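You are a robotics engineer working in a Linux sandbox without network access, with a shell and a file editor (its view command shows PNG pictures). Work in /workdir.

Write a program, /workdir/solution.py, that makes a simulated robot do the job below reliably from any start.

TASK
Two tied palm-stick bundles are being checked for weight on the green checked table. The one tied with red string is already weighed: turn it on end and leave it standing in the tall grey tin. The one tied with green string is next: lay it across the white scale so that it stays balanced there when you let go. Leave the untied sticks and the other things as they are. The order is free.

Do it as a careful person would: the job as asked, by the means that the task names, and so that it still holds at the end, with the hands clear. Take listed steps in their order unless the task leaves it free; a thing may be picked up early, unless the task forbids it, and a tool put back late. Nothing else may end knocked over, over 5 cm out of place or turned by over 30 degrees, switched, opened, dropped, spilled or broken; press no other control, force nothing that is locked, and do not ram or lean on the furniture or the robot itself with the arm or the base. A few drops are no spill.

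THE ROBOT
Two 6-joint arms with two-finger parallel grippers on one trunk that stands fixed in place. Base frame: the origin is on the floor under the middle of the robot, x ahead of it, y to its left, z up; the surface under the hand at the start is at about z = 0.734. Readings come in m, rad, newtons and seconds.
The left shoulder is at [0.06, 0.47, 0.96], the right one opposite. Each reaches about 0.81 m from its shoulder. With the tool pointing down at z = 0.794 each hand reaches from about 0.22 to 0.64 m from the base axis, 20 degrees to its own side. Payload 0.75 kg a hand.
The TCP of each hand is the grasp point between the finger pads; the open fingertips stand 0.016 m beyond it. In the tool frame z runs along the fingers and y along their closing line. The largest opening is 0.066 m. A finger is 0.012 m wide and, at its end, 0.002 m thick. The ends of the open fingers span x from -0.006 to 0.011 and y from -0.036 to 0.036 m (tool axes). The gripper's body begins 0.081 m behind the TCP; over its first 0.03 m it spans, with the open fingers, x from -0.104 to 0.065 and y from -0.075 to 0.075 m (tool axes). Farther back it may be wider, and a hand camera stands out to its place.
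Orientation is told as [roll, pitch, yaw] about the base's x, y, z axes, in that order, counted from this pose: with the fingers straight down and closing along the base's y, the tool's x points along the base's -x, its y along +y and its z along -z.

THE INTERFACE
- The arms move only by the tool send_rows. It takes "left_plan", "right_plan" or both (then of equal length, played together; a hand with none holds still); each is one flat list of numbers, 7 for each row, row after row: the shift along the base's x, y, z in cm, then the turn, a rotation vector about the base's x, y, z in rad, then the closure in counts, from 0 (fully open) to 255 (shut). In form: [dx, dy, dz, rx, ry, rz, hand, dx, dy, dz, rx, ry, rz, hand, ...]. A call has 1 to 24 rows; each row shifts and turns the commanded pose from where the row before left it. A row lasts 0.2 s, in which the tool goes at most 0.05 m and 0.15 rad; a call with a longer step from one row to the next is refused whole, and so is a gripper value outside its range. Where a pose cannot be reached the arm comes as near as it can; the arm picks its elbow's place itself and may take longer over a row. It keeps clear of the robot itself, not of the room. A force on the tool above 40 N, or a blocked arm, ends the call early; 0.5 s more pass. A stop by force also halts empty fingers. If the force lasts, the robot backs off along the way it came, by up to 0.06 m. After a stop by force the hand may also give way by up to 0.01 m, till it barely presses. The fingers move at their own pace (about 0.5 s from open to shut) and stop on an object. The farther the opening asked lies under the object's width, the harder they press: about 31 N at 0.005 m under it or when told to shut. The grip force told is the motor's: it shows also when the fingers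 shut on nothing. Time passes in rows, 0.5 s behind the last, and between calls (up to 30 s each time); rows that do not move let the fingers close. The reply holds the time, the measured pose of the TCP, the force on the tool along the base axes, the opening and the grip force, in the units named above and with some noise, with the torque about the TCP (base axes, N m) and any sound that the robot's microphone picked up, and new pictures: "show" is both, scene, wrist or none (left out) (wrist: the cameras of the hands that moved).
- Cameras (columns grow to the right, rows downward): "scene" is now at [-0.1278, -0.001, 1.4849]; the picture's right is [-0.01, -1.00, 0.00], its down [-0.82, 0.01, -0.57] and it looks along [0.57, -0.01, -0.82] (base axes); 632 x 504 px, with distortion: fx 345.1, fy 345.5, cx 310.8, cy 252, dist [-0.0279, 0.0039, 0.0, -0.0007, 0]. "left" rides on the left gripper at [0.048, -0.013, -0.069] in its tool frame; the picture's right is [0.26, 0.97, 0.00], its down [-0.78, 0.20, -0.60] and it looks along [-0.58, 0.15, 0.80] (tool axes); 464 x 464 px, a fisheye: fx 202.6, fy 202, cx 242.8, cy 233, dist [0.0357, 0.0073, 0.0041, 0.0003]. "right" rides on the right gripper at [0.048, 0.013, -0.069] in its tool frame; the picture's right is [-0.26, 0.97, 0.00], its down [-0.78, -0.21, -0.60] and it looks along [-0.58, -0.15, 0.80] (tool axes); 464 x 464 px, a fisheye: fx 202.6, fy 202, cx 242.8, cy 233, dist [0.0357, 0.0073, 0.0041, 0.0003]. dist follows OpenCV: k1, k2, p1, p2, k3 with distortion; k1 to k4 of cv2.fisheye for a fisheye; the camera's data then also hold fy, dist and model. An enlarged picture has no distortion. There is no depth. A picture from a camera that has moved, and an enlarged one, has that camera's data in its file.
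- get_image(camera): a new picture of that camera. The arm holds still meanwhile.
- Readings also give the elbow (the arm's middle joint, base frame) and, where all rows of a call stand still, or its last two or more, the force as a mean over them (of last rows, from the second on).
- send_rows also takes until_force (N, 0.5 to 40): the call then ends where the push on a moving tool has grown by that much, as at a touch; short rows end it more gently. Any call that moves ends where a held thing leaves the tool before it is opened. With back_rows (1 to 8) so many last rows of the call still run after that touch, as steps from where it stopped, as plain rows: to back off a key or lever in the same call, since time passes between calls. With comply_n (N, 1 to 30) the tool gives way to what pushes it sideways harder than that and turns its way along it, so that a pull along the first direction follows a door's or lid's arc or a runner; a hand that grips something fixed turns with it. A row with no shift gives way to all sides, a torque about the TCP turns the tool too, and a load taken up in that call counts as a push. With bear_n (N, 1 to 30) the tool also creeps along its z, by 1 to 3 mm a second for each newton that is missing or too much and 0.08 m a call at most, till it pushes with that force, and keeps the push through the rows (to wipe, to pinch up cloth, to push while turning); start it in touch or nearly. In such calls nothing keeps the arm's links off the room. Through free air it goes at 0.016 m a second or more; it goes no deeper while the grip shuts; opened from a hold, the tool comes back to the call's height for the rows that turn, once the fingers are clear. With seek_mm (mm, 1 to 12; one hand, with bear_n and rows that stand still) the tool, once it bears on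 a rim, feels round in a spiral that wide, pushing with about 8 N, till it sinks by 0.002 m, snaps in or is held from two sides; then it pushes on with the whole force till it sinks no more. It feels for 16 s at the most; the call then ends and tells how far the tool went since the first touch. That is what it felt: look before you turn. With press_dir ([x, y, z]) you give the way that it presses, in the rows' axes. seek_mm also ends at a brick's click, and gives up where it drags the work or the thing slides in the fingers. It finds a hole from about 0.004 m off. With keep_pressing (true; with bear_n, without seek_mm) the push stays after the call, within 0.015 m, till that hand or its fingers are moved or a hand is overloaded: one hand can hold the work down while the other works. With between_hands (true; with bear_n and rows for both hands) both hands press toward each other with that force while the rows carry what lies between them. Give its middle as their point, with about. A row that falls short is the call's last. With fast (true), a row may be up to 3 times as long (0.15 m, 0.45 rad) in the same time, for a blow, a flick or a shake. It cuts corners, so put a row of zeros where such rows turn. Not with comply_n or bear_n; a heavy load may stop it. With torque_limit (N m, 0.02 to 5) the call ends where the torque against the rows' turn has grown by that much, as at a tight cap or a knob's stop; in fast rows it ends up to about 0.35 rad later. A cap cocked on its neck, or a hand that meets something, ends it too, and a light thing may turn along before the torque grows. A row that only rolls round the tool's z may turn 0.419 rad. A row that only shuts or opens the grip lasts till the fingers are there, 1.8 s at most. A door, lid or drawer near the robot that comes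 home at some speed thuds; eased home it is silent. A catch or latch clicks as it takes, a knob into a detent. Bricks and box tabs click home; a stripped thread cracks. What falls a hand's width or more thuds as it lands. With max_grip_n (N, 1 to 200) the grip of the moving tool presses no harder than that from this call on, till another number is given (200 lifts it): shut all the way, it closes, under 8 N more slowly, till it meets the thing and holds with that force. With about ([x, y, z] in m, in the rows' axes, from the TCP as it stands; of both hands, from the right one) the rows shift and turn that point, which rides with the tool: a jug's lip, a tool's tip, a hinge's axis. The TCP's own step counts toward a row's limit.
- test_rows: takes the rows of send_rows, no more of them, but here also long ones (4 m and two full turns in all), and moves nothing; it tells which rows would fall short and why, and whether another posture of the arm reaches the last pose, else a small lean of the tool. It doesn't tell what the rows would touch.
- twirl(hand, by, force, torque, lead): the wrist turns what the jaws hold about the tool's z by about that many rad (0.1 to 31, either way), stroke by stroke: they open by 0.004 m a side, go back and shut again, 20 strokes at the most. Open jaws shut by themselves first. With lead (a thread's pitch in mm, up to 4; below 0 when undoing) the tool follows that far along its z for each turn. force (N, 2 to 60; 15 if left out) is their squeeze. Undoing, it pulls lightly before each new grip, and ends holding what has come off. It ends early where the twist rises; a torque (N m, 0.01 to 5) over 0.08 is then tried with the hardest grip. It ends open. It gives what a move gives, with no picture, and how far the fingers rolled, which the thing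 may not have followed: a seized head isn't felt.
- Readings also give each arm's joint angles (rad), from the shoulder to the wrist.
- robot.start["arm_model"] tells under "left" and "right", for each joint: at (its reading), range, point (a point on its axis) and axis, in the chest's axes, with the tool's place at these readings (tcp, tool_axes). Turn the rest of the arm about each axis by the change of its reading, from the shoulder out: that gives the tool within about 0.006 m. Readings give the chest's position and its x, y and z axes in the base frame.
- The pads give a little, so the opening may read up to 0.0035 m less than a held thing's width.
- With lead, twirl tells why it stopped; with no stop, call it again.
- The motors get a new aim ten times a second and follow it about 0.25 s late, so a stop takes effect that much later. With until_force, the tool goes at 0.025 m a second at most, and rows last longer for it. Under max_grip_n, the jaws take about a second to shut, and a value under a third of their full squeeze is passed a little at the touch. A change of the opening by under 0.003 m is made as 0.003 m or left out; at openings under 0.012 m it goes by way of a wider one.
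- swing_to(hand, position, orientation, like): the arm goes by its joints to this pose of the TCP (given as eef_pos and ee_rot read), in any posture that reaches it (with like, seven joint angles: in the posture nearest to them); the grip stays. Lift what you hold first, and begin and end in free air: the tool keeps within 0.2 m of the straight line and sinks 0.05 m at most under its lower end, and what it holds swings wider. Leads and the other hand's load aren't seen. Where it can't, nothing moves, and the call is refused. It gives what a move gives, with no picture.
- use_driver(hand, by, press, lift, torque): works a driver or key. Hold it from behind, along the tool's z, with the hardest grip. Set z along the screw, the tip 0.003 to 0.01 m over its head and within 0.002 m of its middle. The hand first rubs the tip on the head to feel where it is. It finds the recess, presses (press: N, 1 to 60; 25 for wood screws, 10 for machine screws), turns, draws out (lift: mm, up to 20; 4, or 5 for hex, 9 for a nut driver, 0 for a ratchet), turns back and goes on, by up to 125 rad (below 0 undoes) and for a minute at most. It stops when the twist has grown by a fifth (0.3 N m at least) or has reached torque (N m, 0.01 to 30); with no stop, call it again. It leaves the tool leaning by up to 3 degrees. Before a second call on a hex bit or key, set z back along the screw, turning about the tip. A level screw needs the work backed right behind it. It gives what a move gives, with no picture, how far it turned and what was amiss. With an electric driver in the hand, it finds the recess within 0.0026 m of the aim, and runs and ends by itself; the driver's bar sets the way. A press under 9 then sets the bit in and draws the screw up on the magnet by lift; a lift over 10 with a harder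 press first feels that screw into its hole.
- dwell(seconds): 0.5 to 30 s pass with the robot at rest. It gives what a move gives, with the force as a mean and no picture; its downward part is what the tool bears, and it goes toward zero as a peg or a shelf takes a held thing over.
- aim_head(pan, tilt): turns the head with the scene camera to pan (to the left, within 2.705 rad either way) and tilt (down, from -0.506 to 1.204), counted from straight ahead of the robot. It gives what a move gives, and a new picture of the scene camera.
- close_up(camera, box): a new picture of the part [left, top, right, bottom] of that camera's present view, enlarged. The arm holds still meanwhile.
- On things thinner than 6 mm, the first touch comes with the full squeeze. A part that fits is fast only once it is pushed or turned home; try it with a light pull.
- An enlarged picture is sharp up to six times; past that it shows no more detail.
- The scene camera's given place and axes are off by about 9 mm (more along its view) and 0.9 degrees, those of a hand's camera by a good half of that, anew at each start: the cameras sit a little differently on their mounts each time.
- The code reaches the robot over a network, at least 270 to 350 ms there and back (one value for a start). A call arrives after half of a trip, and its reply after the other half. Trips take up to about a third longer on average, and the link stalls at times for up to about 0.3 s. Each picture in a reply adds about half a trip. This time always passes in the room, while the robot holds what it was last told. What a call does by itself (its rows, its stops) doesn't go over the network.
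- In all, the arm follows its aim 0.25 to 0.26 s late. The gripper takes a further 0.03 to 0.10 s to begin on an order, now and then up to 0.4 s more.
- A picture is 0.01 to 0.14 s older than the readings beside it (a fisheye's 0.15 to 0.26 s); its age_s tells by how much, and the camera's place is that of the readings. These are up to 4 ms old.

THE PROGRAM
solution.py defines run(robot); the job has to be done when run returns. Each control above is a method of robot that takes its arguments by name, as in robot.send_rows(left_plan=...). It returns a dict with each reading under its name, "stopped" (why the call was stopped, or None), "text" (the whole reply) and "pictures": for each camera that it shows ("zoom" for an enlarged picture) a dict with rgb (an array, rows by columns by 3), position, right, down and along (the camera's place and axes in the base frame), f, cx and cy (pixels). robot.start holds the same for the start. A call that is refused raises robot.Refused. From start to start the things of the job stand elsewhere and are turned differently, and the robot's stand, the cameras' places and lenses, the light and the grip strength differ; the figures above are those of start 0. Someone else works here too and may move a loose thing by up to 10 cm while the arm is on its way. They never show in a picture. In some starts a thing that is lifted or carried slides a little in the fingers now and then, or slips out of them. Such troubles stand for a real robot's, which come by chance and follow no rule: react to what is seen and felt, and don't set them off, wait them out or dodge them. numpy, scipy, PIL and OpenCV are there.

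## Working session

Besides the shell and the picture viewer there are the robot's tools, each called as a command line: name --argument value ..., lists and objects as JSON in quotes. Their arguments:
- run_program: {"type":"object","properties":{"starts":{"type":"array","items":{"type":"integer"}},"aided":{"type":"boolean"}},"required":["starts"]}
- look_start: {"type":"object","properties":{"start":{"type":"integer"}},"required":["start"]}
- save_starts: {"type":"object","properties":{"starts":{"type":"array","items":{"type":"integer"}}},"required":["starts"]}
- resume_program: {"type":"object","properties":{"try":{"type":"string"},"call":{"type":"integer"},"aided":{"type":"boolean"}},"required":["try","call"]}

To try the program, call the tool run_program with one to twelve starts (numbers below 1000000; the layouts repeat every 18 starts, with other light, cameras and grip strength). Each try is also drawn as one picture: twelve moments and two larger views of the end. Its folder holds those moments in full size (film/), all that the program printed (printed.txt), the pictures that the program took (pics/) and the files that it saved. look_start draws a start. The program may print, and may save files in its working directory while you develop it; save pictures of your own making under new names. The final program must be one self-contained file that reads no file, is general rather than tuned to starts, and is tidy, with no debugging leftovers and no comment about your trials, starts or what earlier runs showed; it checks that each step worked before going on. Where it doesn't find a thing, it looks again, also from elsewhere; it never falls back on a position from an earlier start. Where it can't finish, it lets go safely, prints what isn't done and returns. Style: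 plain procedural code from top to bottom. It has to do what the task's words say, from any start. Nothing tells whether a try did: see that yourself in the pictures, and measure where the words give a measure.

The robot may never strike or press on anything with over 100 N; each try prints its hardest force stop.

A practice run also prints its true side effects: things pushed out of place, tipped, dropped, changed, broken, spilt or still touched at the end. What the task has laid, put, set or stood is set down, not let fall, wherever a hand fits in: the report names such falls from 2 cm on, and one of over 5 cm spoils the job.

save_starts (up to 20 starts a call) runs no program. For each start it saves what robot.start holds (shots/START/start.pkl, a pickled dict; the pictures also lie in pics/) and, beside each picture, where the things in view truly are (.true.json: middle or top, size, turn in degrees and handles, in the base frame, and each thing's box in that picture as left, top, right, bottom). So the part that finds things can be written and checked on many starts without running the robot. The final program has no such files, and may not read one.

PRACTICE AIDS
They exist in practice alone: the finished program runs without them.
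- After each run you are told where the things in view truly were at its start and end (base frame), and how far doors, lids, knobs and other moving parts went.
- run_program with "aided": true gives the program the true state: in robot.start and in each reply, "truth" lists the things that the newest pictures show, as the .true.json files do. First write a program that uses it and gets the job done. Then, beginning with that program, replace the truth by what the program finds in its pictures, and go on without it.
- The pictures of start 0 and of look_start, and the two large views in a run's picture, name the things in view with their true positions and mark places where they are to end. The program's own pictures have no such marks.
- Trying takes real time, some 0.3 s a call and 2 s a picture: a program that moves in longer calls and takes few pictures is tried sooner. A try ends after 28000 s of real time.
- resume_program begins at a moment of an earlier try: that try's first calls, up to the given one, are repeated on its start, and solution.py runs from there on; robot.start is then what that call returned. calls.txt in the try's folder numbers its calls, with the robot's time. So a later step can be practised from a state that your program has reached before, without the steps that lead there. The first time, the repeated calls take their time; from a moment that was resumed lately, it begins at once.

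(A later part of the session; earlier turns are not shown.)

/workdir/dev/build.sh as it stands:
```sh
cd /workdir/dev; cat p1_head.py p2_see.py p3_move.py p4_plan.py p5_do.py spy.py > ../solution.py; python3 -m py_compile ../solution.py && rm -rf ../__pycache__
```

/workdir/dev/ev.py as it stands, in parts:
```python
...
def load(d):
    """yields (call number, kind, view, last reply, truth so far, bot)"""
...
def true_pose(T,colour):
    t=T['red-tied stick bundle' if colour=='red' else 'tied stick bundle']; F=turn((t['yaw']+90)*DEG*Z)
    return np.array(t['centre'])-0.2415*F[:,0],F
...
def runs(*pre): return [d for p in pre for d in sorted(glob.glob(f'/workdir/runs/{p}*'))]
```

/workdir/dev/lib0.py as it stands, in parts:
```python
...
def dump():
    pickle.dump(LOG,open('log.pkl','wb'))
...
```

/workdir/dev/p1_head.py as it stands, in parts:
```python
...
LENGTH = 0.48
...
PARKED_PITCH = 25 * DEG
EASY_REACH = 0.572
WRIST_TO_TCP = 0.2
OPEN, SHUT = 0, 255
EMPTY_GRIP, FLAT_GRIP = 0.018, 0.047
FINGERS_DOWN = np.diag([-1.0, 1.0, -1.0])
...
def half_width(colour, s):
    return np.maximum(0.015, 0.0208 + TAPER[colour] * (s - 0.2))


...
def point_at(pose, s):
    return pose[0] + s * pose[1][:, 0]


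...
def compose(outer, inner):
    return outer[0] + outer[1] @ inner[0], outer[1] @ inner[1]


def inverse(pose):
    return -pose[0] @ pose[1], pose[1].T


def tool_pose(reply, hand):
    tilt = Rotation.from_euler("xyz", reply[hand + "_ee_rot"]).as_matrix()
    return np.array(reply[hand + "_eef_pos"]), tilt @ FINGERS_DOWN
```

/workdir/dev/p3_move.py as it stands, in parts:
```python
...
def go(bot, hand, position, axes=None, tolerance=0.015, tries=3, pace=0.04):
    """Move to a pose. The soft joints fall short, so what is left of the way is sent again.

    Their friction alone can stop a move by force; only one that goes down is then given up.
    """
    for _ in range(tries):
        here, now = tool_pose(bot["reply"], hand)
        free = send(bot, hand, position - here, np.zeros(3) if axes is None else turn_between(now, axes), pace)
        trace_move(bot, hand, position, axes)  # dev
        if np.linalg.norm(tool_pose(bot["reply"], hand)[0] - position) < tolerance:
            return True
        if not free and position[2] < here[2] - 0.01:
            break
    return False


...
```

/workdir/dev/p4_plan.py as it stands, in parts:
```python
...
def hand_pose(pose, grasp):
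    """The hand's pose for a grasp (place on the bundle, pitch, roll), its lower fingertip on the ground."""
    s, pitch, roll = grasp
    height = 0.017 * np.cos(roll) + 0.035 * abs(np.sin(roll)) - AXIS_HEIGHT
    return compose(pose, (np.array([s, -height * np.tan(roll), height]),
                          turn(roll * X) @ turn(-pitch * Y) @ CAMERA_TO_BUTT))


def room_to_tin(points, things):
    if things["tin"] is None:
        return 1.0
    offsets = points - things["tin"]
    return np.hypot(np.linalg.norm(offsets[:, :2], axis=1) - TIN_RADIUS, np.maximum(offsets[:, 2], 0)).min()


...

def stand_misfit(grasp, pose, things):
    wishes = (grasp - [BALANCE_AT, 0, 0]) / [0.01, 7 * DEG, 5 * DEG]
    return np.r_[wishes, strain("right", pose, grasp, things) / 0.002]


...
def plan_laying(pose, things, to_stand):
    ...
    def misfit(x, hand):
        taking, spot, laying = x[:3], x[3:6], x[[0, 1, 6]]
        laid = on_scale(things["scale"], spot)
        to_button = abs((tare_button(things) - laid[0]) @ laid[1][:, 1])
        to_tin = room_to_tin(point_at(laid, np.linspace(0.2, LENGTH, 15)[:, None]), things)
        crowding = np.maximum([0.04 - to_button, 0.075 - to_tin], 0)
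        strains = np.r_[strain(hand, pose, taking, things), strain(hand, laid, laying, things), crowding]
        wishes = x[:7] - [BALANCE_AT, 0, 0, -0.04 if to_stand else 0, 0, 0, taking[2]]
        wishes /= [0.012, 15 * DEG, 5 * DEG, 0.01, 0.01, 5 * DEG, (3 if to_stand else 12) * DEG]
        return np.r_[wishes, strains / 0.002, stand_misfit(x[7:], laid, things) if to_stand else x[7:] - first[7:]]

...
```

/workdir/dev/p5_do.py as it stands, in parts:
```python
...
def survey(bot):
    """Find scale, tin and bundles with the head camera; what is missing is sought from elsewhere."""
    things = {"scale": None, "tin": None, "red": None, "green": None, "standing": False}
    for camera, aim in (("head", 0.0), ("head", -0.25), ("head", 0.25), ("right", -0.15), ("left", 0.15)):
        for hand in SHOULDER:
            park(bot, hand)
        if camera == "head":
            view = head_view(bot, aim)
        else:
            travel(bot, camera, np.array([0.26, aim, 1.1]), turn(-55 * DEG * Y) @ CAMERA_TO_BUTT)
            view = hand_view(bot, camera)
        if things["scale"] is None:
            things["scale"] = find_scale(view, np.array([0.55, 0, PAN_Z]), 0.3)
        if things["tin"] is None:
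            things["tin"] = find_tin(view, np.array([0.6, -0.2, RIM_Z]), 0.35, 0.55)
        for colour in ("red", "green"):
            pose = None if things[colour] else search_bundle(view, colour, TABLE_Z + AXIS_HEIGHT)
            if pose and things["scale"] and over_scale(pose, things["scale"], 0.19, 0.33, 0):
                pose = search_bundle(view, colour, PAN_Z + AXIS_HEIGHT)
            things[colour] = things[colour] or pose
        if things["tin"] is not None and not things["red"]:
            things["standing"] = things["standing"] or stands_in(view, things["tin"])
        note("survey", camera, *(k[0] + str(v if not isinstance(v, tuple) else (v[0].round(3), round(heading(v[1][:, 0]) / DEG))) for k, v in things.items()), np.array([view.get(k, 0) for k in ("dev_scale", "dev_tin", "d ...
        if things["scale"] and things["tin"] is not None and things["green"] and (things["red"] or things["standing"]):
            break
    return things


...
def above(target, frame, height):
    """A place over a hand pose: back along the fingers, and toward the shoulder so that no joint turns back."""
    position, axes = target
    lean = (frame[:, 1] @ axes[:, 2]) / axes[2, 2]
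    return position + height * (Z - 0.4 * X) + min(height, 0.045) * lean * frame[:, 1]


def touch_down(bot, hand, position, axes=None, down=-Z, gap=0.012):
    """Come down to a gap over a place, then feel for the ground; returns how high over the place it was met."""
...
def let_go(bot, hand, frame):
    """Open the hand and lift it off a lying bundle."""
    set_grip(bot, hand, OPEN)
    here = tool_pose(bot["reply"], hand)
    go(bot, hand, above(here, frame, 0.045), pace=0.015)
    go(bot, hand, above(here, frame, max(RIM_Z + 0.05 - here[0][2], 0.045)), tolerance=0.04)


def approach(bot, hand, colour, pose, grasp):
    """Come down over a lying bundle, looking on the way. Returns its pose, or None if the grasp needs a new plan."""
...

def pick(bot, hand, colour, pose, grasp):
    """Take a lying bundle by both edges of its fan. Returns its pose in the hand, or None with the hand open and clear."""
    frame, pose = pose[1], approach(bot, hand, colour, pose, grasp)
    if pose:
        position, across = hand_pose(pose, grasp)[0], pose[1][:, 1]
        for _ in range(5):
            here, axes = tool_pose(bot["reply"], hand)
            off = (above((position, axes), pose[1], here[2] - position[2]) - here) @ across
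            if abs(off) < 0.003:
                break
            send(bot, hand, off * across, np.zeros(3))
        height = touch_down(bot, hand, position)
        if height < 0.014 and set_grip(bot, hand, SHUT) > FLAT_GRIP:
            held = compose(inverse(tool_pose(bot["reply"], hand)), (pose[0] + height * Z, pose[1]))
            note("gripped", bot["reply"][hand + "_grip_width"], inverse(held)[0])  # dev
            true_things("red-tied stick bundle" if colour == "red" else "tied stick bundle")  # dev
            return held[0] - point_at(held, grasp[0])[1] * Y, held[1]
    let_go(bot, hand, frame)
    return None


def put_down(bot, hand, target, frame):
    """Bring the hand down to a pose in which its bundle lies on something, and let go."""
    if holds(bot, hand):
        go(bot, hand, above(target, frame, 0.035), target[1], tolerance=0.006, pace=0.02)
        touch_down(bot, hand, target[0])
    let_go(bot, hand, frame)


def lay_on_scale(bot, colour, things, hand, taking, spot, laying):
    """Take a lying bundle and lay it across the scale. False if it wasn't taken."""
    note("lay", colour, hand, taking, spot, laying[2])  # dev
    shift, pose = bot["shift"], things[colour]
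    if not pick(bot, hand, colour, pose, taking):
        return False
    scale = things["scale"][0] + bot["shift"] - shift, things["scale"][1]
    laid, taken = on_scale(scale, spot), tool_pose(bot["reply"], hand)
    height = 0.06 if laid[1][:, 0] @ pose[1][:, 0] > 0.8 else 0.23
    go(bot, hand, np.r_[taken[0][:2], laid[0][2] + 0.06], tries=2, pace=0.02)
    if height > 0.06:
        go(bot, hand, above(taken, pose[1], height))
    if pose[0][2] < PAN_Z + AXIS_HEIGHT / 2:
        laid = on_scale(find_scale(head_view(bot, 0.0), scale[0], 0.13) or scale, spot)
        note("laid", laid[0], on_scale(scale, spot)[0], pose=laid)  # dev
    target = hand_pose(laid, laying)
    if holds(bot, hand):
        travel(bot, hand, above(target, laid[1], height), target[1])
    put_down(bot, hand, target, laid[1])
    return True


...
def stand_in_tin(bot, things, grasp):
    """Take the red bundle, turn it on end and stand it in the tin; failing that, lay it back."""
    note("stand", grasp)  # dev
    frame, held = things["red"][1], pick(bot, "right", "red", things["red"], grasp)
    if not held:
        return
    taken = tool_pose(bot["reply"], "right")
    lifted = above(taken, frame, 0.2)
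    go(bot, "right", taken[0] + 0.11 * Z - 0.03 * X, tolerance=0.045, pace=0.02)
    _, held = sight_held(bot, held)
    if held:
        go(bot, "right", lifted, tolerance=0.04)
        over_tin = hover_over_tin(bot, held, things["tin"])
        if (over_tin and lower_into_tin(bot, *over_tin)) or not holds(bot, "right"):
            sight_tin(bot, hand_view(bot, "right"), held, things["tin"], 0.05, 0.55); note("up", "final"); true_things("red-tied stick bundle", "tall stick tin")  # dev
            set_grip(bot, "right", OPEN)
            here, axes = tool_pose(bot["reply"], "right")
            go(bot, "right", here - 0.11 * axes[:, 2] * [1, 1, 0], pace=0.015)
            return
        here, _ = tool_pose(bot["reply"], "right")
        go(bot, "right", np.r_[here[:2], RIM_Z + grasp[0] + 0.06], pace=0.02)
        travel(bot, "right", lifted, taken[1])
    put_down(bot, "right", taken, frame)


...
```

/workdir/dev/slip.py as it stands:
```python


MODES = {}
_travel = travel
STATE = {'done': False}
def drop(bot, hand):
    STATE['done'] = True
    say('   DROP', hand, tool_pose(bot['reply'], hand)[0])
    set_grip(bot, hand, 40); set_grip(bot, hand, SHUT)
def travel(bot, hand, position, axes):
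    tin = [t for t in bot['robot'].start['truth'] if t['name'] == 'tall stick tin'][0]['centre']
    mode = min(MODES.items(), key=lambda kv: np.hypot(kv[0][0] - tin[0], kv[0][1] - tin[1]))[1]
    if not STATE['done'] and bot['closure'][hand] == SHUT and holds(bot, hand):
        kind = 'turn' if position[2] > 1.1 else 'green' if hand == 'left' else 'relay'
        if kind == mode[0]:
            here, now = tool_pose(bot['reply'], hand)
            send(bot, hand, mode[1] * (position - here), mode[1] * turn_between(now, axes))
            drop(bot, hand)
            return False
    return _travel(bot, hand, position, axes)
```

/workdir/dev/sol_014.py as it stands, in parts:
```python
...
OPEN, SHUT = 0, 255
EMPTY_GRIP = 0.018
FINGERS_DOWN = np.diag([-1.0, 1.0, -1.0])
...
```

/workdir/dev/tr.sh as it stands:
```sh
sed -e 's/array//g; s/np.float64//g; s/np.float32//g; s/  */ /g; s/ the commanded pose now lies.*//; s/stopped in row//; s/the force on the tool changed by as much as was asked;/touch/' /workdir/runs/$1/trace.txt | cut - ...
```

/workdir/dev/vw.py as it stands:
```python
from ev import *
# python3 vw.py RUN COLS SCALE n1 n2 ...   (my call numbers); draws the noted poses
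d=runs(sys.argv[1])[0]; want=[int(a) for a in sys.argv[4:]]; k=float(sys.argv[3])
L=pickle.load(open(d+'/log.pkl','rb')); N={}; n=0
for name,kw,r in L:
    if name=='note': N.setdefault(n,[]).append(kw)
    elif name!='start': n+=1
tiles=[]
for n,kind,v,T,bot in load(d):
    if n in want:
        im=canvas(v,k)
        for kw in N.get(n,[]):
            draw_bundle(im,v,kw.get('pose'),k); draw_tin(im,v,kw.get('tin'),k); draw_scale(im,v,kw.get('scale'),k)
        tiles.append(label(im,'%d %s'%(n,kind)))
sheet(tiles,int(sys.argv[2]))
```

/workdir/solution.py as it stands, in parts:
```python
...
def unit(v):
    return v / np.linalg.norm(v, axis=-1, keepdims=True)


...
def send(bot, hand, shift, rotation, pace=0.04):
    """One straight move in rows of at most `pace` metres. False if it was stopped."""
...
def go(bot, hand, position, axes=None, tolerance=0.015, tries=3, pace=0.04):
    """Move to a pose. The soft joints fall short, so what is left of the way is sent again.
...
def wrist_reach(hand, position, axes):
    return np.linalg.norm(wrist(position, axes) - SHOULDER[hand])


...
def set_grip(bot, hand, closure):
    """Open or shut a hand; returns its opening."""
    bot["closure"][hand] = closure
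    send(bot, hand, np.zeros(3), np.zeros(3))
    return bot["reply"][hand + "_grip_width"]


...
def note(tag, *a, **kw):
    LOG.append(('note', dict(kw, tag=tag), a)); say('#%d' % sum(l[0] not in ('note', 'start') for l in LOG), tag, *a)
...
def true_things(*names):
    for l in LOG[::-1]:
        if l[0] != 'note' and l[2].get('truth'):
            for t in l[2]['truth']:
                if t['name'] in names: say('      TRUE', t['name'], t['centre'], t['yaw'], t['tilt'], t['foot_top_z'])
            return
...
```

View /tmp/a.png

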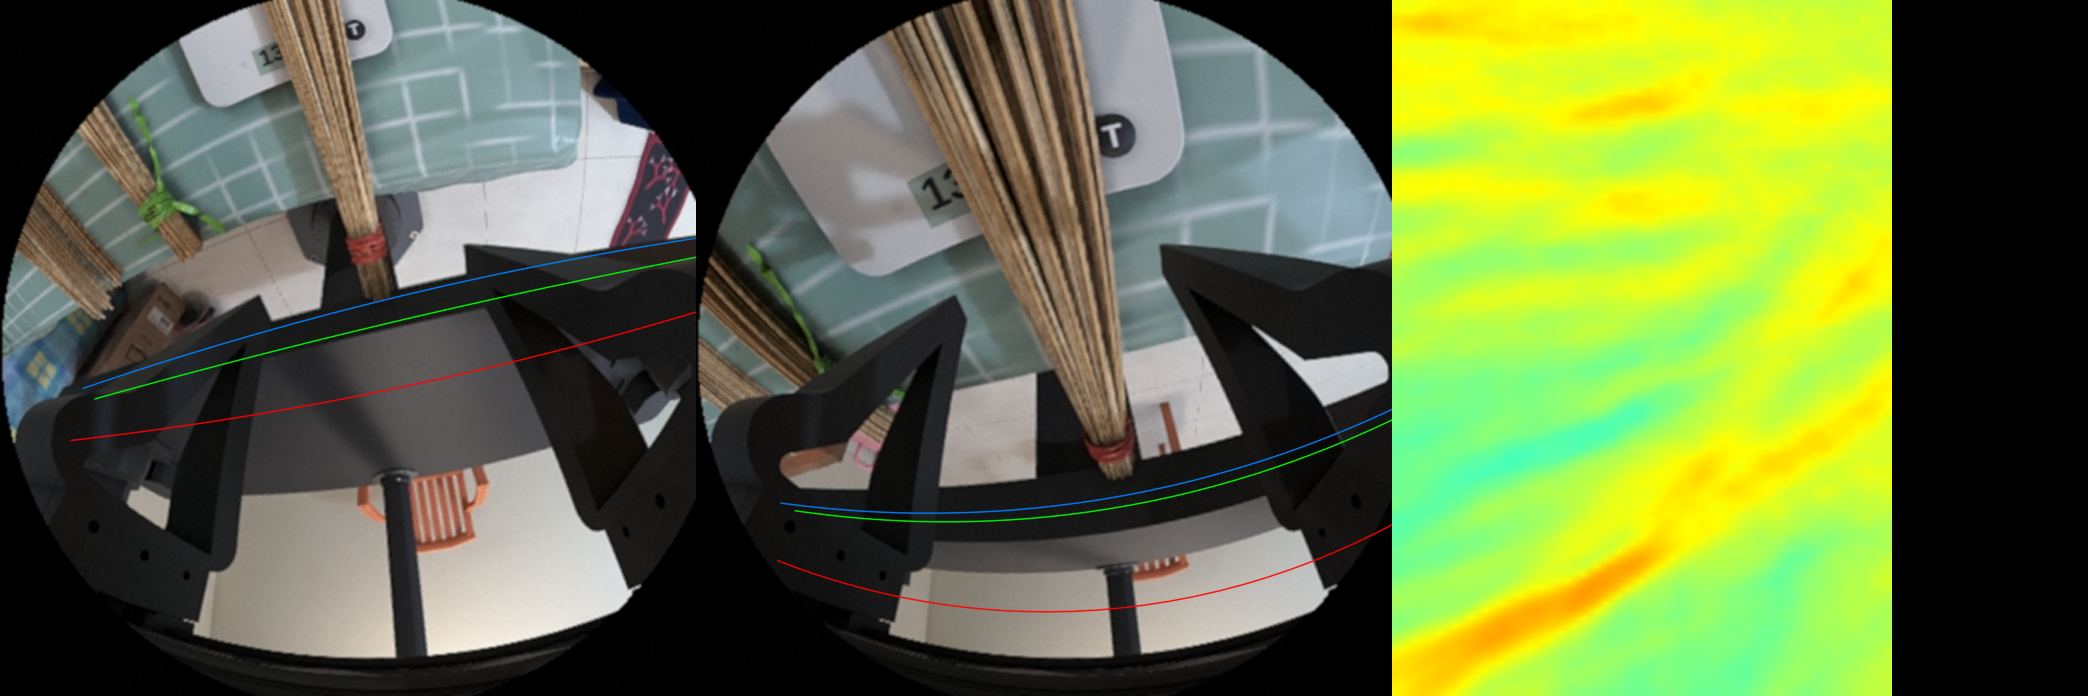

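```bash
cd /workdir/dev; cat > t21.py <<'E'
from ev import *
for d in runs(*sys.argv[1:]):
    L=pickle.load(open(d+'/log.pkl','rb')); truth=[]; out=[]; held=None
    for nm,kw,r in L:
        if nm=='note':
            if kw['tag']=='lay': name='red' if r[0]=='red' else 'green'; hand=r[1]; kind='lay'
            if kw['tag']=='stand': name='red'; hand='right'; kind='stand'
            if kw['tag']=='gripped':
                held=compose(inverse(tool_pose(last,hand)),true_pose({t['name']:t for t in truth},name)); path=[compose(tool_pose(last,hand),held)[0]]
            continue
        if r.get('truth'): truth=r['truth']
        if 'right_eef_pos' in r:
            last=r
            if held:
                path.append(compose(tool_pose(r,hand),held)[0])
                if r[hand+'_grip_width']>0.06 or r[hand+'_eef_pos'][2]>1.1:
                    P=np.vstack([np.linspace(a,b,20) for a,b in zip(path,path[1:])])
                    c=np.hypot(np.maximum(P[:,0]-0.19,0),np.maximum(P[:,2]-0.016-0.84,0))
                    out.append('%s %s %d'%(kind,name[0],1000*c.min())); held=None
    print(d[-11:],'; '.join(out))
E
python3 t21.py 013 014
```

```text
/013_start0 lay r 28; stand r 25; lay g 70
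013_start11 lay r 19; stand r 21; lay g 64
/013_start2 lay r 29; stand r 31; lay g 55
/013_start4 lay r 16; stand r 22; stand r 23; lay g 75
014_start21 lay r 28; stand r 33; stand r 29; lay g 63
014_start22 lay r 17; stand r 19; lay g 62
014_start23 lay r 20; stand r 18; lay g 65
014_start26 lay r 20; stand r 23; lay g 58
014_start27 lay r 32; stand r 30; lay g 64
014_start31 lay r 25; stand r 25; lay g 72
014_start32 lay r 24; stand r 26; lay g 63
014_start33 lay r 23; stand r 29; lay g 57
014_start34 lay r 21; stand r 21; lay g 60
014_start35 lay r 27; stand r 27; lay g 73
```

```bash
cd /workdir/dev; python3 - <<'E'
def sub(f,a,b):
    s=open(f).read(); assert s.count(a)==1,(f,a,s.count(a)); open(f,'w').write(s.replace(a,b))
sub('p1_head.py','EMPTY_GRIP, FLAT_GRIP = 0.018, 0.047','EMPTY_GRIP = 0.018')
sub('p1_head.py','EASY_REACH = 0.572\n','TRUNK_FRONT = 0.19\nEASY_REACH, FULL_REACH = 0.572, 0.61\n')
sub('p4_plan.py','crowding = np.maximum([0.04 - to_button, 0.075 - to_tin], 0)','crowding = np.maximum([0.04 - to_button, 0.075 - to_tin, TRUNK_FRONT + 0.025 - laid[0][0]], 0)')
sub('p4_plan.py','''def stand_misfit(''','''def in_reach(hand, pose, grasp):
    return wrist_reach(hand, *hand_pose(pose, grasp)) < FULL_REACH


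def stand_misfit(''')
s=open('p5_do.py').read()
a=s.index('def pick('); b=s.index('def put_down(')
s=s[:a]+'''def pick(bot, hand, colour, pose, grasp):
    """Take a lying bundle by both its edges. Returns its pose in the hand, or None with the hand open and clear."""
    if not in_reach(hand, pose, grasp):
        return None
    frame, pose = pose[1], approach(bot, hand, colour, pose, grasp)
    if pose:
        position, across = hand_pose(pose, grasp)[0], pose[1][:, 1]
        for _ in range(5):
            here, axes = tool_pose(bot["reply"], hand)
            off = (above((position, axes), pose[1], here[2] - position[2]) - here) @ across
            if abs(off) < 0.003:
                break
            send(bot, hand, off * across, np.zeros(3))
        height = touch_down(bot, hand, position)
        if height < 0.014 and set_grip(bot, hand, SHUT) > 2 * half_width(colour, grasp[0]) - 0.003:
            tool = tool_pose(bot["reply"], hand)
            held = compose(inverse(tool), (pose[0] + height * Z, pose[1]))
            note("gripped", bot["reply"][hand + "_grip_width"], inverse(held)[0])  # dev
            true_things("red-tied stick bundle" if colour == "red" else "tied stick bundle")  # dev
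            under_trunk = TRUNK_FRONT + 0.02 - min(pose[0][0], point_at(pose, LENGTH)[0])
            if under_trunk > 0:
                go(bot, hand, tool[0] + (under_trunk + 0.015) * X, tolerance=0.008, pace=0.015)
            return held[0] - point_at(held, grasp[0])[1] * Y, held[1]
    let_go(bot, hand, frame)
    return None


'''+s[b:]
s=s.replace('''def lay_on_scale(''','''def draw_nearer(bot, colour, things, hand, grasp):
    """Take a bundle that lies out of reach by its thin part, and draw it closer along its sticks."""
    pose = things[colour]
    way = -0.12 * pose[1][:, 0]
    clear = room_to_tin(np.linspace(pose[0], pose[0] + way, 10), things) > 0.03
    if clear and pick(bot, hand, colour, pose, np.r_[0.13, grasp[1:]]):
        position, axes = tool_pose(bot["reply"], hand)
        put_down(bot, hand, (position + way, axes), pose[1])


def lay_on_scale(''')
open('p5_do.py','w').write(s)
sub('p5_do.py','''    if not pick(bot, hand, colour, pose, taking):
        return False
''','''    if not in_reach(hand, pose, taking):
        draw_nearer(bot, colour, things, hand, taking)
        return False
    if not pick(bot, hand, colour, pose, taking):
        return False
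''')
sub('p5_do.py','taken[0] + 0.11 * Z - 0.03 * X','taken[0] + 0.12 * Z - 0.02 * X')
E
cat > modes.py <<'E'
MODES.update({(0.548,-0.252):('turn',0.15),(0.679,-0.257):('turn',0.8),(0.508,-0.32):('turn',0.7),(0.664,-0.153):('turn',0.6),(0.533,-0.232):('turn',0.9)})
E
sed -i 's/set_grip(bot, hand, 40); set_grip(bot, hand, SHUT)/set_grip(bot, hand, 0); send(bot, hand, np.zeros(3), np.zeros(3)); set_grip(bot, hand, SHUT)/' slip.py
sh build.sh; cat slip.py modes.py >> ../solution.py; python3 -m py_compile ../solution.py; rm -rf ../__pycache__
python3 - <<'E'
import glob,re,numpy as np
for f in sorted(glob.glob('/workdir/runs/01[4567]*/trace.txt')):
    S=[float(m.group(1)) for l in open(f) for m in [re.match(r'#\d+ drift \[.*\] (\S+)',l)] if m]
    print(f[14:28].split('/')[0],max(S),end=' | ')
E
```

```text
014_start21 0.592 | 014_start22 0.584 | 014_start23 0.581 | 014_start26 0.588 | 014_start27 0.566 | 014_start31 0.589 | 014_start32 0.582 | 014_start33 0.564 | 014_start34 0.583 | 014_start35 0.587 | 015_start1021 0.6 | 015_start2042 0.591 | 015_start3063 0.592 | 015_start4084 0.578 | 015_start5105 0.582 | 015_start6126 0.592 | 015_start7147 0.578 | 015_start8168 0.582 | 016_start10010 0.576 | 016_start11016 0.583 | 016_start12025 0.575 | 016_start13034 0.576 | 016_start14040 0.583 | 016_start7147 0.573 | 016_start9004 0.582 | 017_start23 0.582 | 017_start26 0.58 | 017_start31 0.586 | 017_start32 0.584 | 017_start33 0.576 | 017_start34 0.697 | 
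```

run_program --starts '[31,34,21,22,35]' --aided true

```text
start 31: the program ran to its end; ended at 292 s after 176 calls; force stops 0; side effects: none; picture: runs/018_start31/film.png
truly, at the start (base frame, m): red-tied stick bundle middle [0.574, -0.05, 0.775], turned -90.0 degrees; tall stick tin middle [0.548, -0.252, 0.835], turned -70.0 degrees; tied stick bundle middle [0.526, 0.175, 0.759], turned -81.0 degrees; bundle scale pan top [0.538, -0.05, 0.758], turned -90.0 degrees; raffia tail middle [0.322, 0.099, 0.749]; raffia tail middle [0.328, 0.168, 0.743]; raffia tail middle [0.418, 0.113, 0.748]; bundle scale tare button middle [0.434, -0.105, 0.759], slid to -0.0 (shut 0.0, open 0.002)
truly, at the end (base frame, m): red-tied stick bundle middle [0.5, -0.248, 0.978], turned -96.0 degrees; tall stick tin middle [0.548, -0.252, 0.835], turned -71.0 degrees; tied stick bundle middle [0.525, -0.037, 0.775], turned -92.0 degrees; bundle scale pan top [0.538, -0.049, 0.758], turned -90.0 degrees; palm stick middle [0.479, 0.394, 0.753], turned -77.0 degrees; palm stick middle [0.477, 0.358, 0.752], turned -81.0 degrees; palm stick middle [0.479, 0.399, 0.75], turned -95.0 degrees; palm stick middle [0.481, 0.366, 0.754], turned -80.0 degrees; palm stick middle [0.483, 0.378, 0.754], turned -77.0 degrees; palm stick middle [0.468, 0.412, 0.745], turned -76.0 degrees; palm stick middle [0.471, 0.415, 0.749], turned -72.0 degrees; palm stick middle [0.474, 0.377, 0.747], turned -78.0 degrees; palm stick middle [0.476, 0.363, 0.751], turned -82.0 degrees; palm stick middle [0.488, 0.374, 0.75], turned -81.0 degrees; palm stick middle [0.474, 0.345, 0.747], turned -81.0 degrees; palm stick middle [0.484, 0.4, 0.748], turned -75.0 degrees
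truly, parts that move: bundle scale tare button slides from 0 (shut) to 2 (open) mm: -0 at the start, -0 to -0 on the way, -0 at the end

start 34: the program ran to its end; ended at 245 s after 151 calls; force stops 0; side effects: bundle on the floor; bundle was dropped, not set down; picture: runs/018_start34/film.png
truly, at the start (base frame, m): red-tied stick bundle middle [0.574, -0.05, 0.775], turned -90.0 degrees; tall stick tin middle [0.679, -0.257, 0.835], turned 67.0 degrees; tied stick bundle middle [0.526, 0.175, 0.759], turned -81.0 degrees; bundle scale pan top [0.538, -0.05, 0.758], turned -90.0 degrees; raffia tail middle [0.322, 0.099, 0.749]; raffia tail middle [0.328, 0.168, 0.743]; bundle scale tare button middle [0.434, -0.105, 0.759], slid to -0.0 (shut 0.0, open 0.002); raffia tail middle [0.418, 0.113, 0.748]; bundle scale middle [0.52, -0.05, 0.749], turned -90.0 degrees
truly, at the end (base frame, m): red-tied stick bundle middle [0.374, -0.369, 0.105], turned -27.0 degrees; tall stick tin middle [0.689, -0.263, 0.836], turned 82.0 degrees; tied stick bundle middle [0.514, -0.034, 0.775], turned -91.0 degrees; bundle scale pan top [0.538, -0.049, 0.758], turned -90.0 degrees; palm stick middle [0.479, 0.394, 0.753], turned -77.0 degrees; palm stick middle [0.477, 0.358, 0.752], turned -81.0 degrees; palm stick middle [0.481, 0.366, 0.754], turned -80.0 degrees; palm stick middle [0.478, 0.399, 0.75], turned -95.0 degrees; palm stick middle [0.483, 0.378, 0.754], turned -77.0 degrees; palm stick middle [0.476, 0.363, 0.751], turned -82.0 degrees; palm stick middle [0.474, 0.377, 0.747], turned -78.0 degrees; palm stick middle [0.468, 0.412, 0.745], turned -76.0 degrees; palm stick middle [0.471, 0.415, 0.749], turned -72.0 degrees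; palm stick middle [0.473, 0.345, 0.747], turned -81.0 degrees; palm stick middle [0.488, 0.374, 0.751], turned -81.0 degrees; palm stick middle [0.48, 0.364, 0.745], turned -80.0 degrees
truly, parts that move: bundle scale tare button slides from 0 (shut) to 2 (open) mm: -0 at the start, -0 to -0 on the way, -0 at the end

start 21: the program ran to its end; ended at 332 s after 197 calls; force stops 1, the hardest at 40 N; side effects: none; picture: runs/018_start21/film.png
truly, at the start (base frame, m): red-tied stick bundle middle [0.574, -0.1, 0.775], turned -90.0 degrees; tall stick tin middle [0.508, -0.32, 0.836], turned -90.0 degrees; tied stick bundle middle [0.526, 0.125, 0.759], turned -81.0 degrees; bundle scale pan top [0.538, -0.1, 0.758], turned -90.0 degrees; raffia tail middle [0.322, 0.049, 0.749]; bundle scale tare button middle [0.434, -0.155, 0.759], slid to -0.0 (shut 0.0, open 0.002); raffia tail middle [0.328, 0.118, 0.743]; raffia tail middle [0.418, 0.063, 0.748]; bundle scale middle [0.52, -0.1, 0.749], turned -90.0 degrees
truly, at the end (base frame, m): red-tied stick bundle middle [0.46, -0.325, 0.98], turned -88.0 degrees; tall stick tin middle [0.508, -0.319, 0.836], turned -90.0 degrees; tied stick bundle middle [0.521, -0.066, 0.775], turned -88.0 degrees; bundle scale pan top [0.537, -0.099, 0.758], turned -90.0 degrees; palm stick middle [0.479, 0.344, 0.753], turned -77.0 degrees; palm stick middle [0.478, 0.349, 0.75], turned -95.0 degrees; palm stick middle [0.468, 0.362, 0.745], turned -76.0 degrees; palm stick middle [0.471, 0.365, 0.749], turned -72.0 degrees; palm stick middle [0.477, 0.308, 0.752], turned -81.0 degrees; palm stick middle [0.481, 0.316, 0.754], turned -80.0 degrees; palm stick middle [0.483, 0.328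, 0.754], turned -77.0 degrees; palm stick middle [0.474, 0.327, 0.747], turned -78.0 degrees; palm stick middle [0.484, 0.35, 0.748], turned -75.0 degrees; palm stick middle [0.476, 0.313, 0.751], turned -82.0 degrees; palm stick middle [0.488, 0.324, 0.75], turned -81.0 degrees; palm stick middle [0.487, 0.378, 0.746], turned -72.0 degrees
truly, parts that move: bundle scale tare button slides from 0 (shut) to 2 (open) mm: -0 at the start, -0 to -0 on the way, -0 at the end

start 22: the program ran to its end; ended at 271 s after 168 calls; force stops 2, the hardest at 40 N; side effects: none; picture: runs/018_start22/film.png
truly, at the start (base frame, m): red-tied stick bundle middle [0.574, 0.05, 0.775], turned -90.0 degrees; tall stick tin middle [0.664, -0.153, 0.835], turned -66.0 degrees; tied stick bundle middle [0.526, 0.275, 0.759], turned -81.0 degrees; bundle scale pan top [0.538, 0.05, 0.758], turned -90.0 degrees; raffia tail middle [0.322, 0.199, 0.749]; raffia tail middle [0.418, 0.213, 0.748]; raffia tail middle [0.328, 0.268, 0.743]; bundle scale tare button middle [0.434, -0.005, 0.759], slid to -0.0 (shut 0.0, open 0.002); bundle scale middle [0.52, 0.05, 0.749], turned -90.0 degrees
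truly, at the end (base frame, m): red-tied stick bundle middle [0.623, -0.156, 0.979], turned -93.0 degrees; tall stick tin middle [0.67, -0.155, 0.835], turned -68.0 degrees; tied stick bundle middle [0.519, 0.072, 0.775], turned -97.0 degrees; bundle scale pan top [0.536, 0.054, 0.758], turned -90.0 degrees; palm stick middle [0.477, 0.458, 0.752], turned -81.0 degrees; palm stick middle [0.481, 0.466, 0.754], turned -80.0 degrees; palm stick middle [0.473, 0.445, 0.747], turned -81.0 degrees; palm stick middle [0.479, 0.494, 0.753], turned -77.0 degrees; palm stick middle [0.476, 0.463, 0.751], turned -82.0 degrees; palm stick middle [0.483, 0.478, 0.754], turned -77.0 degrees; palm stick middle [0.482, 0.456, 0.745], turned -82.0 degrees; palm stick middle [0.48, 0.464, 0.745], turned -80.0 degrees; palm stick middle [0.474, 0.477, 0.747], turned -78.0 degrees; palm stick middle [0.478, 0.499, 0.75], turned -96.0 degrees; palm stick middle [0.497, 0.458, 0.75], turned -83.0 degrees; palm stick middle [0.488, 0.474, 0.75], turned -81.0 degrees
truly, parts that move: bundle scale tare button slides from 0 (shut) to 2 (open) mm: -0 at the start, -0 to -0 on the way, -0 at the end

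start 35: the program ran to its end; ended at 248 s after 146 calls; force stops 0; side effects: stick tin tipped; bundle on the floor; stick tin was pushed out of place; picture: runs/018_start35/film.png
truly, at the start (base frame, m): red-tied stick bundle middle [0.574, -0.05, 0.775], turned -90.0 degrees; tall stick tin middle [0.533, -0.232, 0.835], turned 85.0 degrees; tied stick bundle middle [0.526, 0.175, 0.759], turned -81.0 degrees; bundle scale pan top [0.538, -0.05, 0.758], turned -90.0 degrees; raffia tail middle [0.322, 0.099, 0.749]; raffia tail middle [0.328, 0.168, 0.743]; bundle scale tare button middle [0.434, -0.105, 0.759], slid to -0.0 (shut 0.0, open 0.002); raffia tail middle [0.418, 0.113, 0.748]; bundle scale middle [0.52, -0.05, 0.749], turned -90.0 degrees
truly, at the end (base frame, m): red-tied stick bundle middle [1.096, -0.36, 0.018], turned -87.0 degrees; tall stick tin middle [0.711, -0.218, 0.79], turned -125.0 degrees; tied stick bundle middle [0.525, -0.035, 0.775], turned -92.0 degrees; bundle scale pan top [0.538, -0.05, 0.758], turned -90.0 degrees; palm stick middle [0.479, 0.394, 0.753], turned -77.0 degrees; palm stick middle [0.477, 0.358, 0.752], turned -81.0 degrees; palm stick middle [0.481, 0.366, 0.754], turned -80.0 degrees; palm stick middle [0.478, 0.399, 0.75], turned -95.0 degrees; palm stick middle [0.483, 0.378, 0.754], turned -77.0 degrees; palm stick middle [0.476, 0.363, 0.751], turned -82.0 degrees; palm stick middle [0.474, 0.377, 0.747], turned -78.0 degrees; palm stick middle [0.468, 0.412, 0.745], turned -76.0 degrees; palm stick middle [0.471, 0.415, 0.749], turned -72.0 degrees; palm stick middle [0.473, 0.345, 0.747], turned -81.0 degrees; palm stick middle [0.488, 0.374, 0.751], turned -81.0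 degrees; palm stick middle [0.48, 0.364, 0.745], turned -80.0 degrees
truly, parts that move: bundle scale tare button slides from 0 (shut) to 2 (open) mm: -0 at the start, -0 to -0 on the way, -0 at the end
Not done: the red-tied bundle is not seen standing in the tin.
```

```bash
cd /workdir/dev; sh tr.sh 018_start34 220 | sed -n '/DROP/,$p' | grep -E "DROP|survey|lay |stand|None|STOP|gripped|TRUE red" | sed -e 's/ s((.*) t\[/ t[/' | cut -c1-170 | head -14; for s in 21 22; do echo == $s; sh tr.sh 018_start$s 140 | grep -B2 -A1 "passed its limit" | cut -c1-125; done; sh tr.sh 018_start31 220 | sed -n '/DROP/,$p' | grep -E "DROP|survey|lay |stand|None|STOP|gripped" | sed -e 's/ s((.*) t\[[^]]*\]//; s/ s\(True\|False\).*//' | cut -c1-105 | head -8
```

```text
 DROP right [ 0.555 -0.1517 1.2034]
#70 held 0.0 None
 TRUE red-tied stick bundle [0.374, -0.369, 0.105] -27.0 24 [-0.008, 0.219]
#71 tin None 0.39
 TRUE red-tied stick bundle [0.374, -0.369, 0.105] -27.0 24 [-0.008, 0.219]
#78 survey head t[ 0.6928 -0.2751 0.9245] rNone g(([0.294, 0.108, 0.757]), 9) sFalse [1.4 0.96 0. ]
#80 survey head t[ 0.6928 -0.2751 0.9245] rNone g(([0.294, 0.108, 0.757]), 9) sFalse [0. 0. 0.]
#82 survey head t[ 0.6928 -0.2751 0.9245] rNone g(([0.294, 0.108, 0.757]), 9) sFalse [0. 0. 0.]
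#84 survey right t[ 0.6928 -0.2751 0.9245] rNone g(([0.294, 0.108, 0.757]), 9) sFalse [0. 0. 0.05]
#88 survey left t[ 0.6928 -0.2751 0.9245] rNone g(([0.294, 0.108, 0.757]), 9) sTrue [0. 0. 1.]
#88 lay green left [ 0.248 0.4384 -0.0779] [-0.0049 0.0055 -0.001 ] -0.5264654387020706
#100 survey head t[ 0.6718 -0.2583 0.9246] rNone g(([0.274, 0.125, 0.757]), 9) sFalse [1.39 0.95 0. ]
#102 survey head t[ 0.6718 -0.2583 0.9246] rNone g(([0.274, 0.125, 0.757]), 9) sFalse [0. 0. 0.]
#104 survey head t[ 0.6718 -0.2583 0.9246] rNone g(([0.274, 0.125, 0.757]), 9) sFalse [0. 0. 0.]
== 21
 #108 right t 180.6 to [ 0.649 -0.214 0.835] err [ 7 4 31] F [-34 -13 -4] w 0.0548 q [ 0.4 1.04 0.55 0.04 1.24 -2.72]
#110 laid [ 0.2593 -0.0904 0.775 ] [ 0.2593 -0.0904 0.775 ]
 #111 STOPPED  3 (right hand): the force on the tool passed its limit at 40 N (the readings are from after the stop); the com
 #111 right t 184.2 to [ 0.496 -0.099 0.84 ] err [ 137 -104 -16] [-0.6 2.7 -0.9] F [-23 -12 -2] w 0.0548 q [ 0.43 1.01 0.73 0
== 22
 #79 right t 128.5 to [ 0.627 -0.07 0.835] err [ 3 2 20] F [-12 -10 2] w 0.0497 q [ 0.66 1.23 0.27 -0.18 1.15 -2.4 ]
#81 laid [0.2263 0.0262 0.775 ] [0.2263 0.0262 0.775 ]
 #82 STOPPED  3 (right hand): the force on the tool passed its limit at 40 N (the readings are from after the stop); the comm
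 #82 right t 131.9 to [0.439 0.023 0.841] err [163 -88 -37] [-2.2 2.5 -1.9] F [-27 -24 2] w 0.0497 q [ 0.7 1.15 0.57 -0.22 1.
 #83 STOPPED  3 (right hand): the force on the tool passed its limit at 40 N (the readings are from after the stop); the comm
 #83 right t 133.3 to [0.449 0.025 0.816] err [126 -84 -34] [-3.3 4.1 -2.4] F [-26 -24 2] w 0.0497 q [ 0.73 1.11 0.72 -0.25 0
 DROP right [ 0.4357 -0.077 1.0279]
#55 held 0.0 None
#56 tin None 0.55
#62 survey head r(([ 0.188, -0.086, 0.775]), 2) g(([0.298, 0.118, 0.757]), 10)
#62 lay red right [ 0.27 0.4887 -0.0601] [-0.0448 -0.0046 0.0065] -0.06014750832614778
#76 gripped 0.0565 [0.2714 0.0015 0.0017]
#93 survey head r(([ 0.251, -0.052, 0.775]), 2) g(([0.296, 0.124, 0.757]), 10)
#93 stand [0.2488 0.1802 0.0906]
```

```bash
cd /workdir/dev; python3 - <<'E'
def sub(f,a,b):
    s=open(f).read(); assert s.count(a)==1,(f,a,s.count(a)); open(f,'w').write(s.replace(a,b))
sub('p3_move.py','if not free and position[2] < here[2] - 0.01:','if not free and unit(position - here)[2] < -0.5:')
sub('p5_do.py','''if things["tin"] is not None and not things["red"]:''','''if camera == "head" and things["tin"] is not None and not things["red"]:''')
E
cat > res.py <<'E'


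_set_up = set_up
def set_up(robot):
    r = robot.send_rows(left_plan=[0.] * 7, right_plan=[0.] * 7, show='wrist')
    robot.start = r
    return _set_up(robot)
E
sh build.sh; cat res.py >> ../solution.py; sed -n 72,77p ../runs/017_start34/calls.txt
```

```text
72 125.6 s send_rows
73 127.7 s send_rows
74 128.8 s send_rows
75 131.3 s send_rows
76 132.7 s aim_head
77 133.2 s close_up
```

resume_program --try "017_start34" --call 75 --aided true

```text
start 34: the program ran to its end; ended at 432 s after 182 calls; force stops 0; side effects: stick tin tipped; stick tin was pushed out of place; bundle is still touched; picture: runs/019_start34/film.png
truly, at the start (base frame, m): red-tied stick bundle middle [0.574, -0.05, 0.775], turned -90.0 degrees; tall stick tin middle [0.679, -0.257, 0.835], turned 67.0 degrees; tied stick bundle middle [0.526, 0.175, 0.759], turned -81.0 degrees; bundle scale pan top [0.538, -0.05, 0.758], turned -90.0 degrees; raffia tail middle [0.322, 0.099, 0.749]; raffia tail middle [0.328, 0.168, 0.743]; bundle scale tare button middle [0.434, -0.105, 0.759], slid to -0.0 (shut 0.0, open 0.002); raffia tail middle [0.418, 0.113, 0.748]; bundle scale middle [0.52, -0.05, 0.749], turned -90.0 degrees
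truly, at the end (base frame, m): red-tied stick bundle middle [0.397, -0.321, 0.798], turned -95.0 degrees; tall stick tin middle [0.547, -0.34, 0.784], turned -90.0 degrees; tied stick bundle middle [0.512, -0.029, 0.775], turned -92.0 degrees; bundle scale pan top [0.538, -0.048, 0.758], turned -90.0 degrees; palm stick middle [0.479, 0.394, 0.753], turned -77.0 degrees; palm stick middle [0.477, 0.358, 0.752], turned -81.0 degrees; palm stick middle [0.481, 0.366, 0.754], turned -80.0 degrees; palm stick middle [0.478, 0.399, 0.75], turned -95.0 degrees; palm stick middle [0.483, 0.378, 0.754], turned -77.0 degrees; palm stick middle [0.476, 0.363, 0.751], turned -82.0 degrees; palm stick middle [0.474, 0.377, 0.747], turned -78.0 degrees; palm stick middle [0.468, 0.412, 0.745], turned -76.0 degrees; palm stick middle [0.471, 0.415, 0.749], turned -72.0 degrees; palm stick middle [0.488, 0.374, 0.75], turned -81.0 degrees; palm stick middle [0.473, 0.345, 0.747], turned -81.0 degrees; palm stick middle [0.48, 0.364, 0.745], turned -80.0 degrees
truly, parts that move: bundle scale tare button slides from 0 (shut) to 2 (open) mm: -0 at the start, -0 to -0 on the way, -0 at the end
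Not done: the red-tied bundle is not seen standing in the tin.
```

```bash
cd /workdir/dev; sh tr.sh 019_start34 220 | grep -E "survey|lay |stand|None|STOP|gripped|TRUE|held|tin \[|up " | sed -e 's/ s((.*) t\[/ t[/; s/ g((.*//; s/TRUE red-tied stick bundle/R/; s/TRUE tall stick tin/T/' | cut -c1-110 | head -52; python3 t14.py 019
```

```text
#3 survey head t[ 0.6689 -0.2702 0.9245] r(([ 0.54 , -0.225, 0.757]), 30)
#3 lay red right [ 0.237 0.4887 -0.1514] [-0.0421 -0.0021 0.0013] -0.15136188671755244
#16 survey head t[ 0.6832 -0.2651 0.9249] r(([ 0.554, -0.219, 0.757]), 30)
#16 lay red right [ 0.237 0.4887 -0.1505] [-0.0434 -0.0034 0.0034] -0.15049584653576098
#27 gripped 0.0375 [0.1332 0.0036 0.003 ]
 R [0.766, -0.094, 0.758] -60.0 2 [0.739, 0.778]
#41 survey head t[ 0.7047 -0.2728 0.924 ] r(([ 0.457, -0.269, 0.757]), 28)
#41 lay red right [ 0.237 0.4887 -0.1745] [-0.0438 -0.0037 0.0041] -0.17453292519943295
#52 gripped 0.0514 [0.24 0.0003 0.0041]
 R [0.67, -0.151, 0.758] -60.0 0 [0.74, 0.776]
#71 survey head t[ 0.7029 -0.2724 0.9241] r(([ 0.241, -0.069, 0.775]), 2)
#71 stand [0.2514 0.1054 0.0498]
#83 gripped 0.0526 [0.2513 0.0011 0.0014]
 R [0.479, -0.059, 0.774] -88.0 1 [0.754, 0.794]
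#85 held 0.7 s 0.256 pitch 4.5 yaw -0.1
 R [0.457, -0.062, 0.862] -88.0 3 [0.84, 0.884]
 T [0.698, -0.264, 0.836] 55.0 1 [0.74, 0.931]
#89 held 0.83 s 0.259 pitch 4.1 yaw -0.2
 R [0.618, -0.199, 1.241] -105.0 95 [0.999, 1.484]
 T [0.698, -0.264, 0.836] 55.0 1 [0.74, 0.931]
#89 tin [ 0.7082 -0.2573 0.9248] 0.99
#94 held 0.83 s 0.256 pitch 4.0 yaw 0.2
 R [0.663, -0.26, 1.214] -100.0 95 [0.972, 1.457]
 T [0.698, -0.264, 0.836] 55.0 1 [0.74, 0.931]
#94 tin [ 0.7064 -0.255 0.9305] 0.99
#97 tin [ 0.7052 -0.2561 0.9315] 0.99
 R [0.677, -0.256, 1.135] -95.0 94 [0.892, 1.378]
 T [0.698, -0.264, 0.836] 55.0 1 [0.74, 0.931]
#97 up [0. 0.]
#99 tin [ 0.7037 -0.2564 0.9336] 1.0
 R [0.677, -0.261, 1.074] -100.0 94 [0.831, 1.316]
 T [0.698, -0.264, 0.836] 55.0 1 [0.74, 0.931]
#99 up [-1.2 -0.2]
#101 tin [ 0.7262 -0.2423 0.9124] 0.98
 R [0.654, -0.262, 1.03] -101.0 102 [0.789, 1.271]
 T [0.698, -0.264, 0.836] 55.0 1 [0.74, 0.931]
#101 up [8.5 5.9]
#105 tin None 0.57
#105 up final
 R [0.702, -0.236, 1.011] -76.0 93 [0.765, 1.256]
 T [0.698, -0.264, 0.836] 55.0 1 [0.74, 0.931]
#110 survey head s(([ 0.524, -0.058, 0.758]), 0) tNone rNone
#112 survey head s(([ 0.524, -0.058, 0.758]), 0) tNone rNone
#114 survey head s(([ 0.524, -0.058, 0.758]), 0) tNone rNone
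#116 survey right s(([ 0.524, -0.058, 0.758]), 0) tNone rNone
#120 survey left s(([ 0.524, -0.058, 0.758]), 0) tNone rNone
#120 lay green left [ 0.2479 0.4426 -0.0772] [-0.0049 0.0054 -0.0012] -0.5215555179257902
#132 survey head s(([ 0.5 , -0.042, 0.758]), 0) tNone rNone
#134 survey head s(([ 0.5 , -0.042, 0.758]), 0) tNone rNone
#136 survey head s(([ 0.5 , -0.042, 0.758]), 0) tNone rNone
#138 survey right s(([ 0.5 , -0.042, 0.758]), 0) tNone rNone
#142 survey left s(([ 0.5 , -0.042, 0.758]), 0) tNone rNone
/019_start34 s 0.256 pitch 4.0 yaw 0.2 END tilt 170 [-0.15   0.019  0.014] 
   depth 0.038 lean  4 rim x  -6.7 (y at centre   8.0) tin tilt 1 | up [0. 0.] hand-tin [-27.   2. 206.] true c-tin [-21.   8. 204.] tin ([0.698, -0.264], 55.0)
   depth 0.099 lean  4 rim x -11.1 (y at centre   3.0) tin tilt 1 | up [-1.2 -0.2] hand-tin [-26.  -2. 143.] true c-tin [-21.   3. 143.] tin ([0.698, -0.264], 55.0)
   depth 0.141 lean 12 rim x -23.1 (y at centre   2.0) tin tilt 1 | up [8.5 5.9] hand-tin [-71. -15. 121.] true c-tin [-44.   2.  99.] tin ([0.698, -0.264], 55.0)
   depth 0.165 lean  3 rim x   8.1 (y at centre  28.0) tin tilt 1 | up final hand-tin [-24.  11. 101.] true c-tin [ 4. 28. 80.] tin ([0.698, -0.264], 55.0)
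```

```bash
cd /workdir/dev; cat > t22.py <<'E'
from ev import *
d=runs('019')[0]
L=pickle.load(open(d+'/log.pkl','rb')); 
L2=[l for l in L]; st=[l for l in L if l[0]=='send_rows'][0][2]
L2[0]=('start',{},st); pickle.dump(L2,open(d+'/log.pkl','wb'))
E
python3 t22.py; python3 vw.py 019_start34 3 1.1 99 101 105
```

```text
(no output)
```

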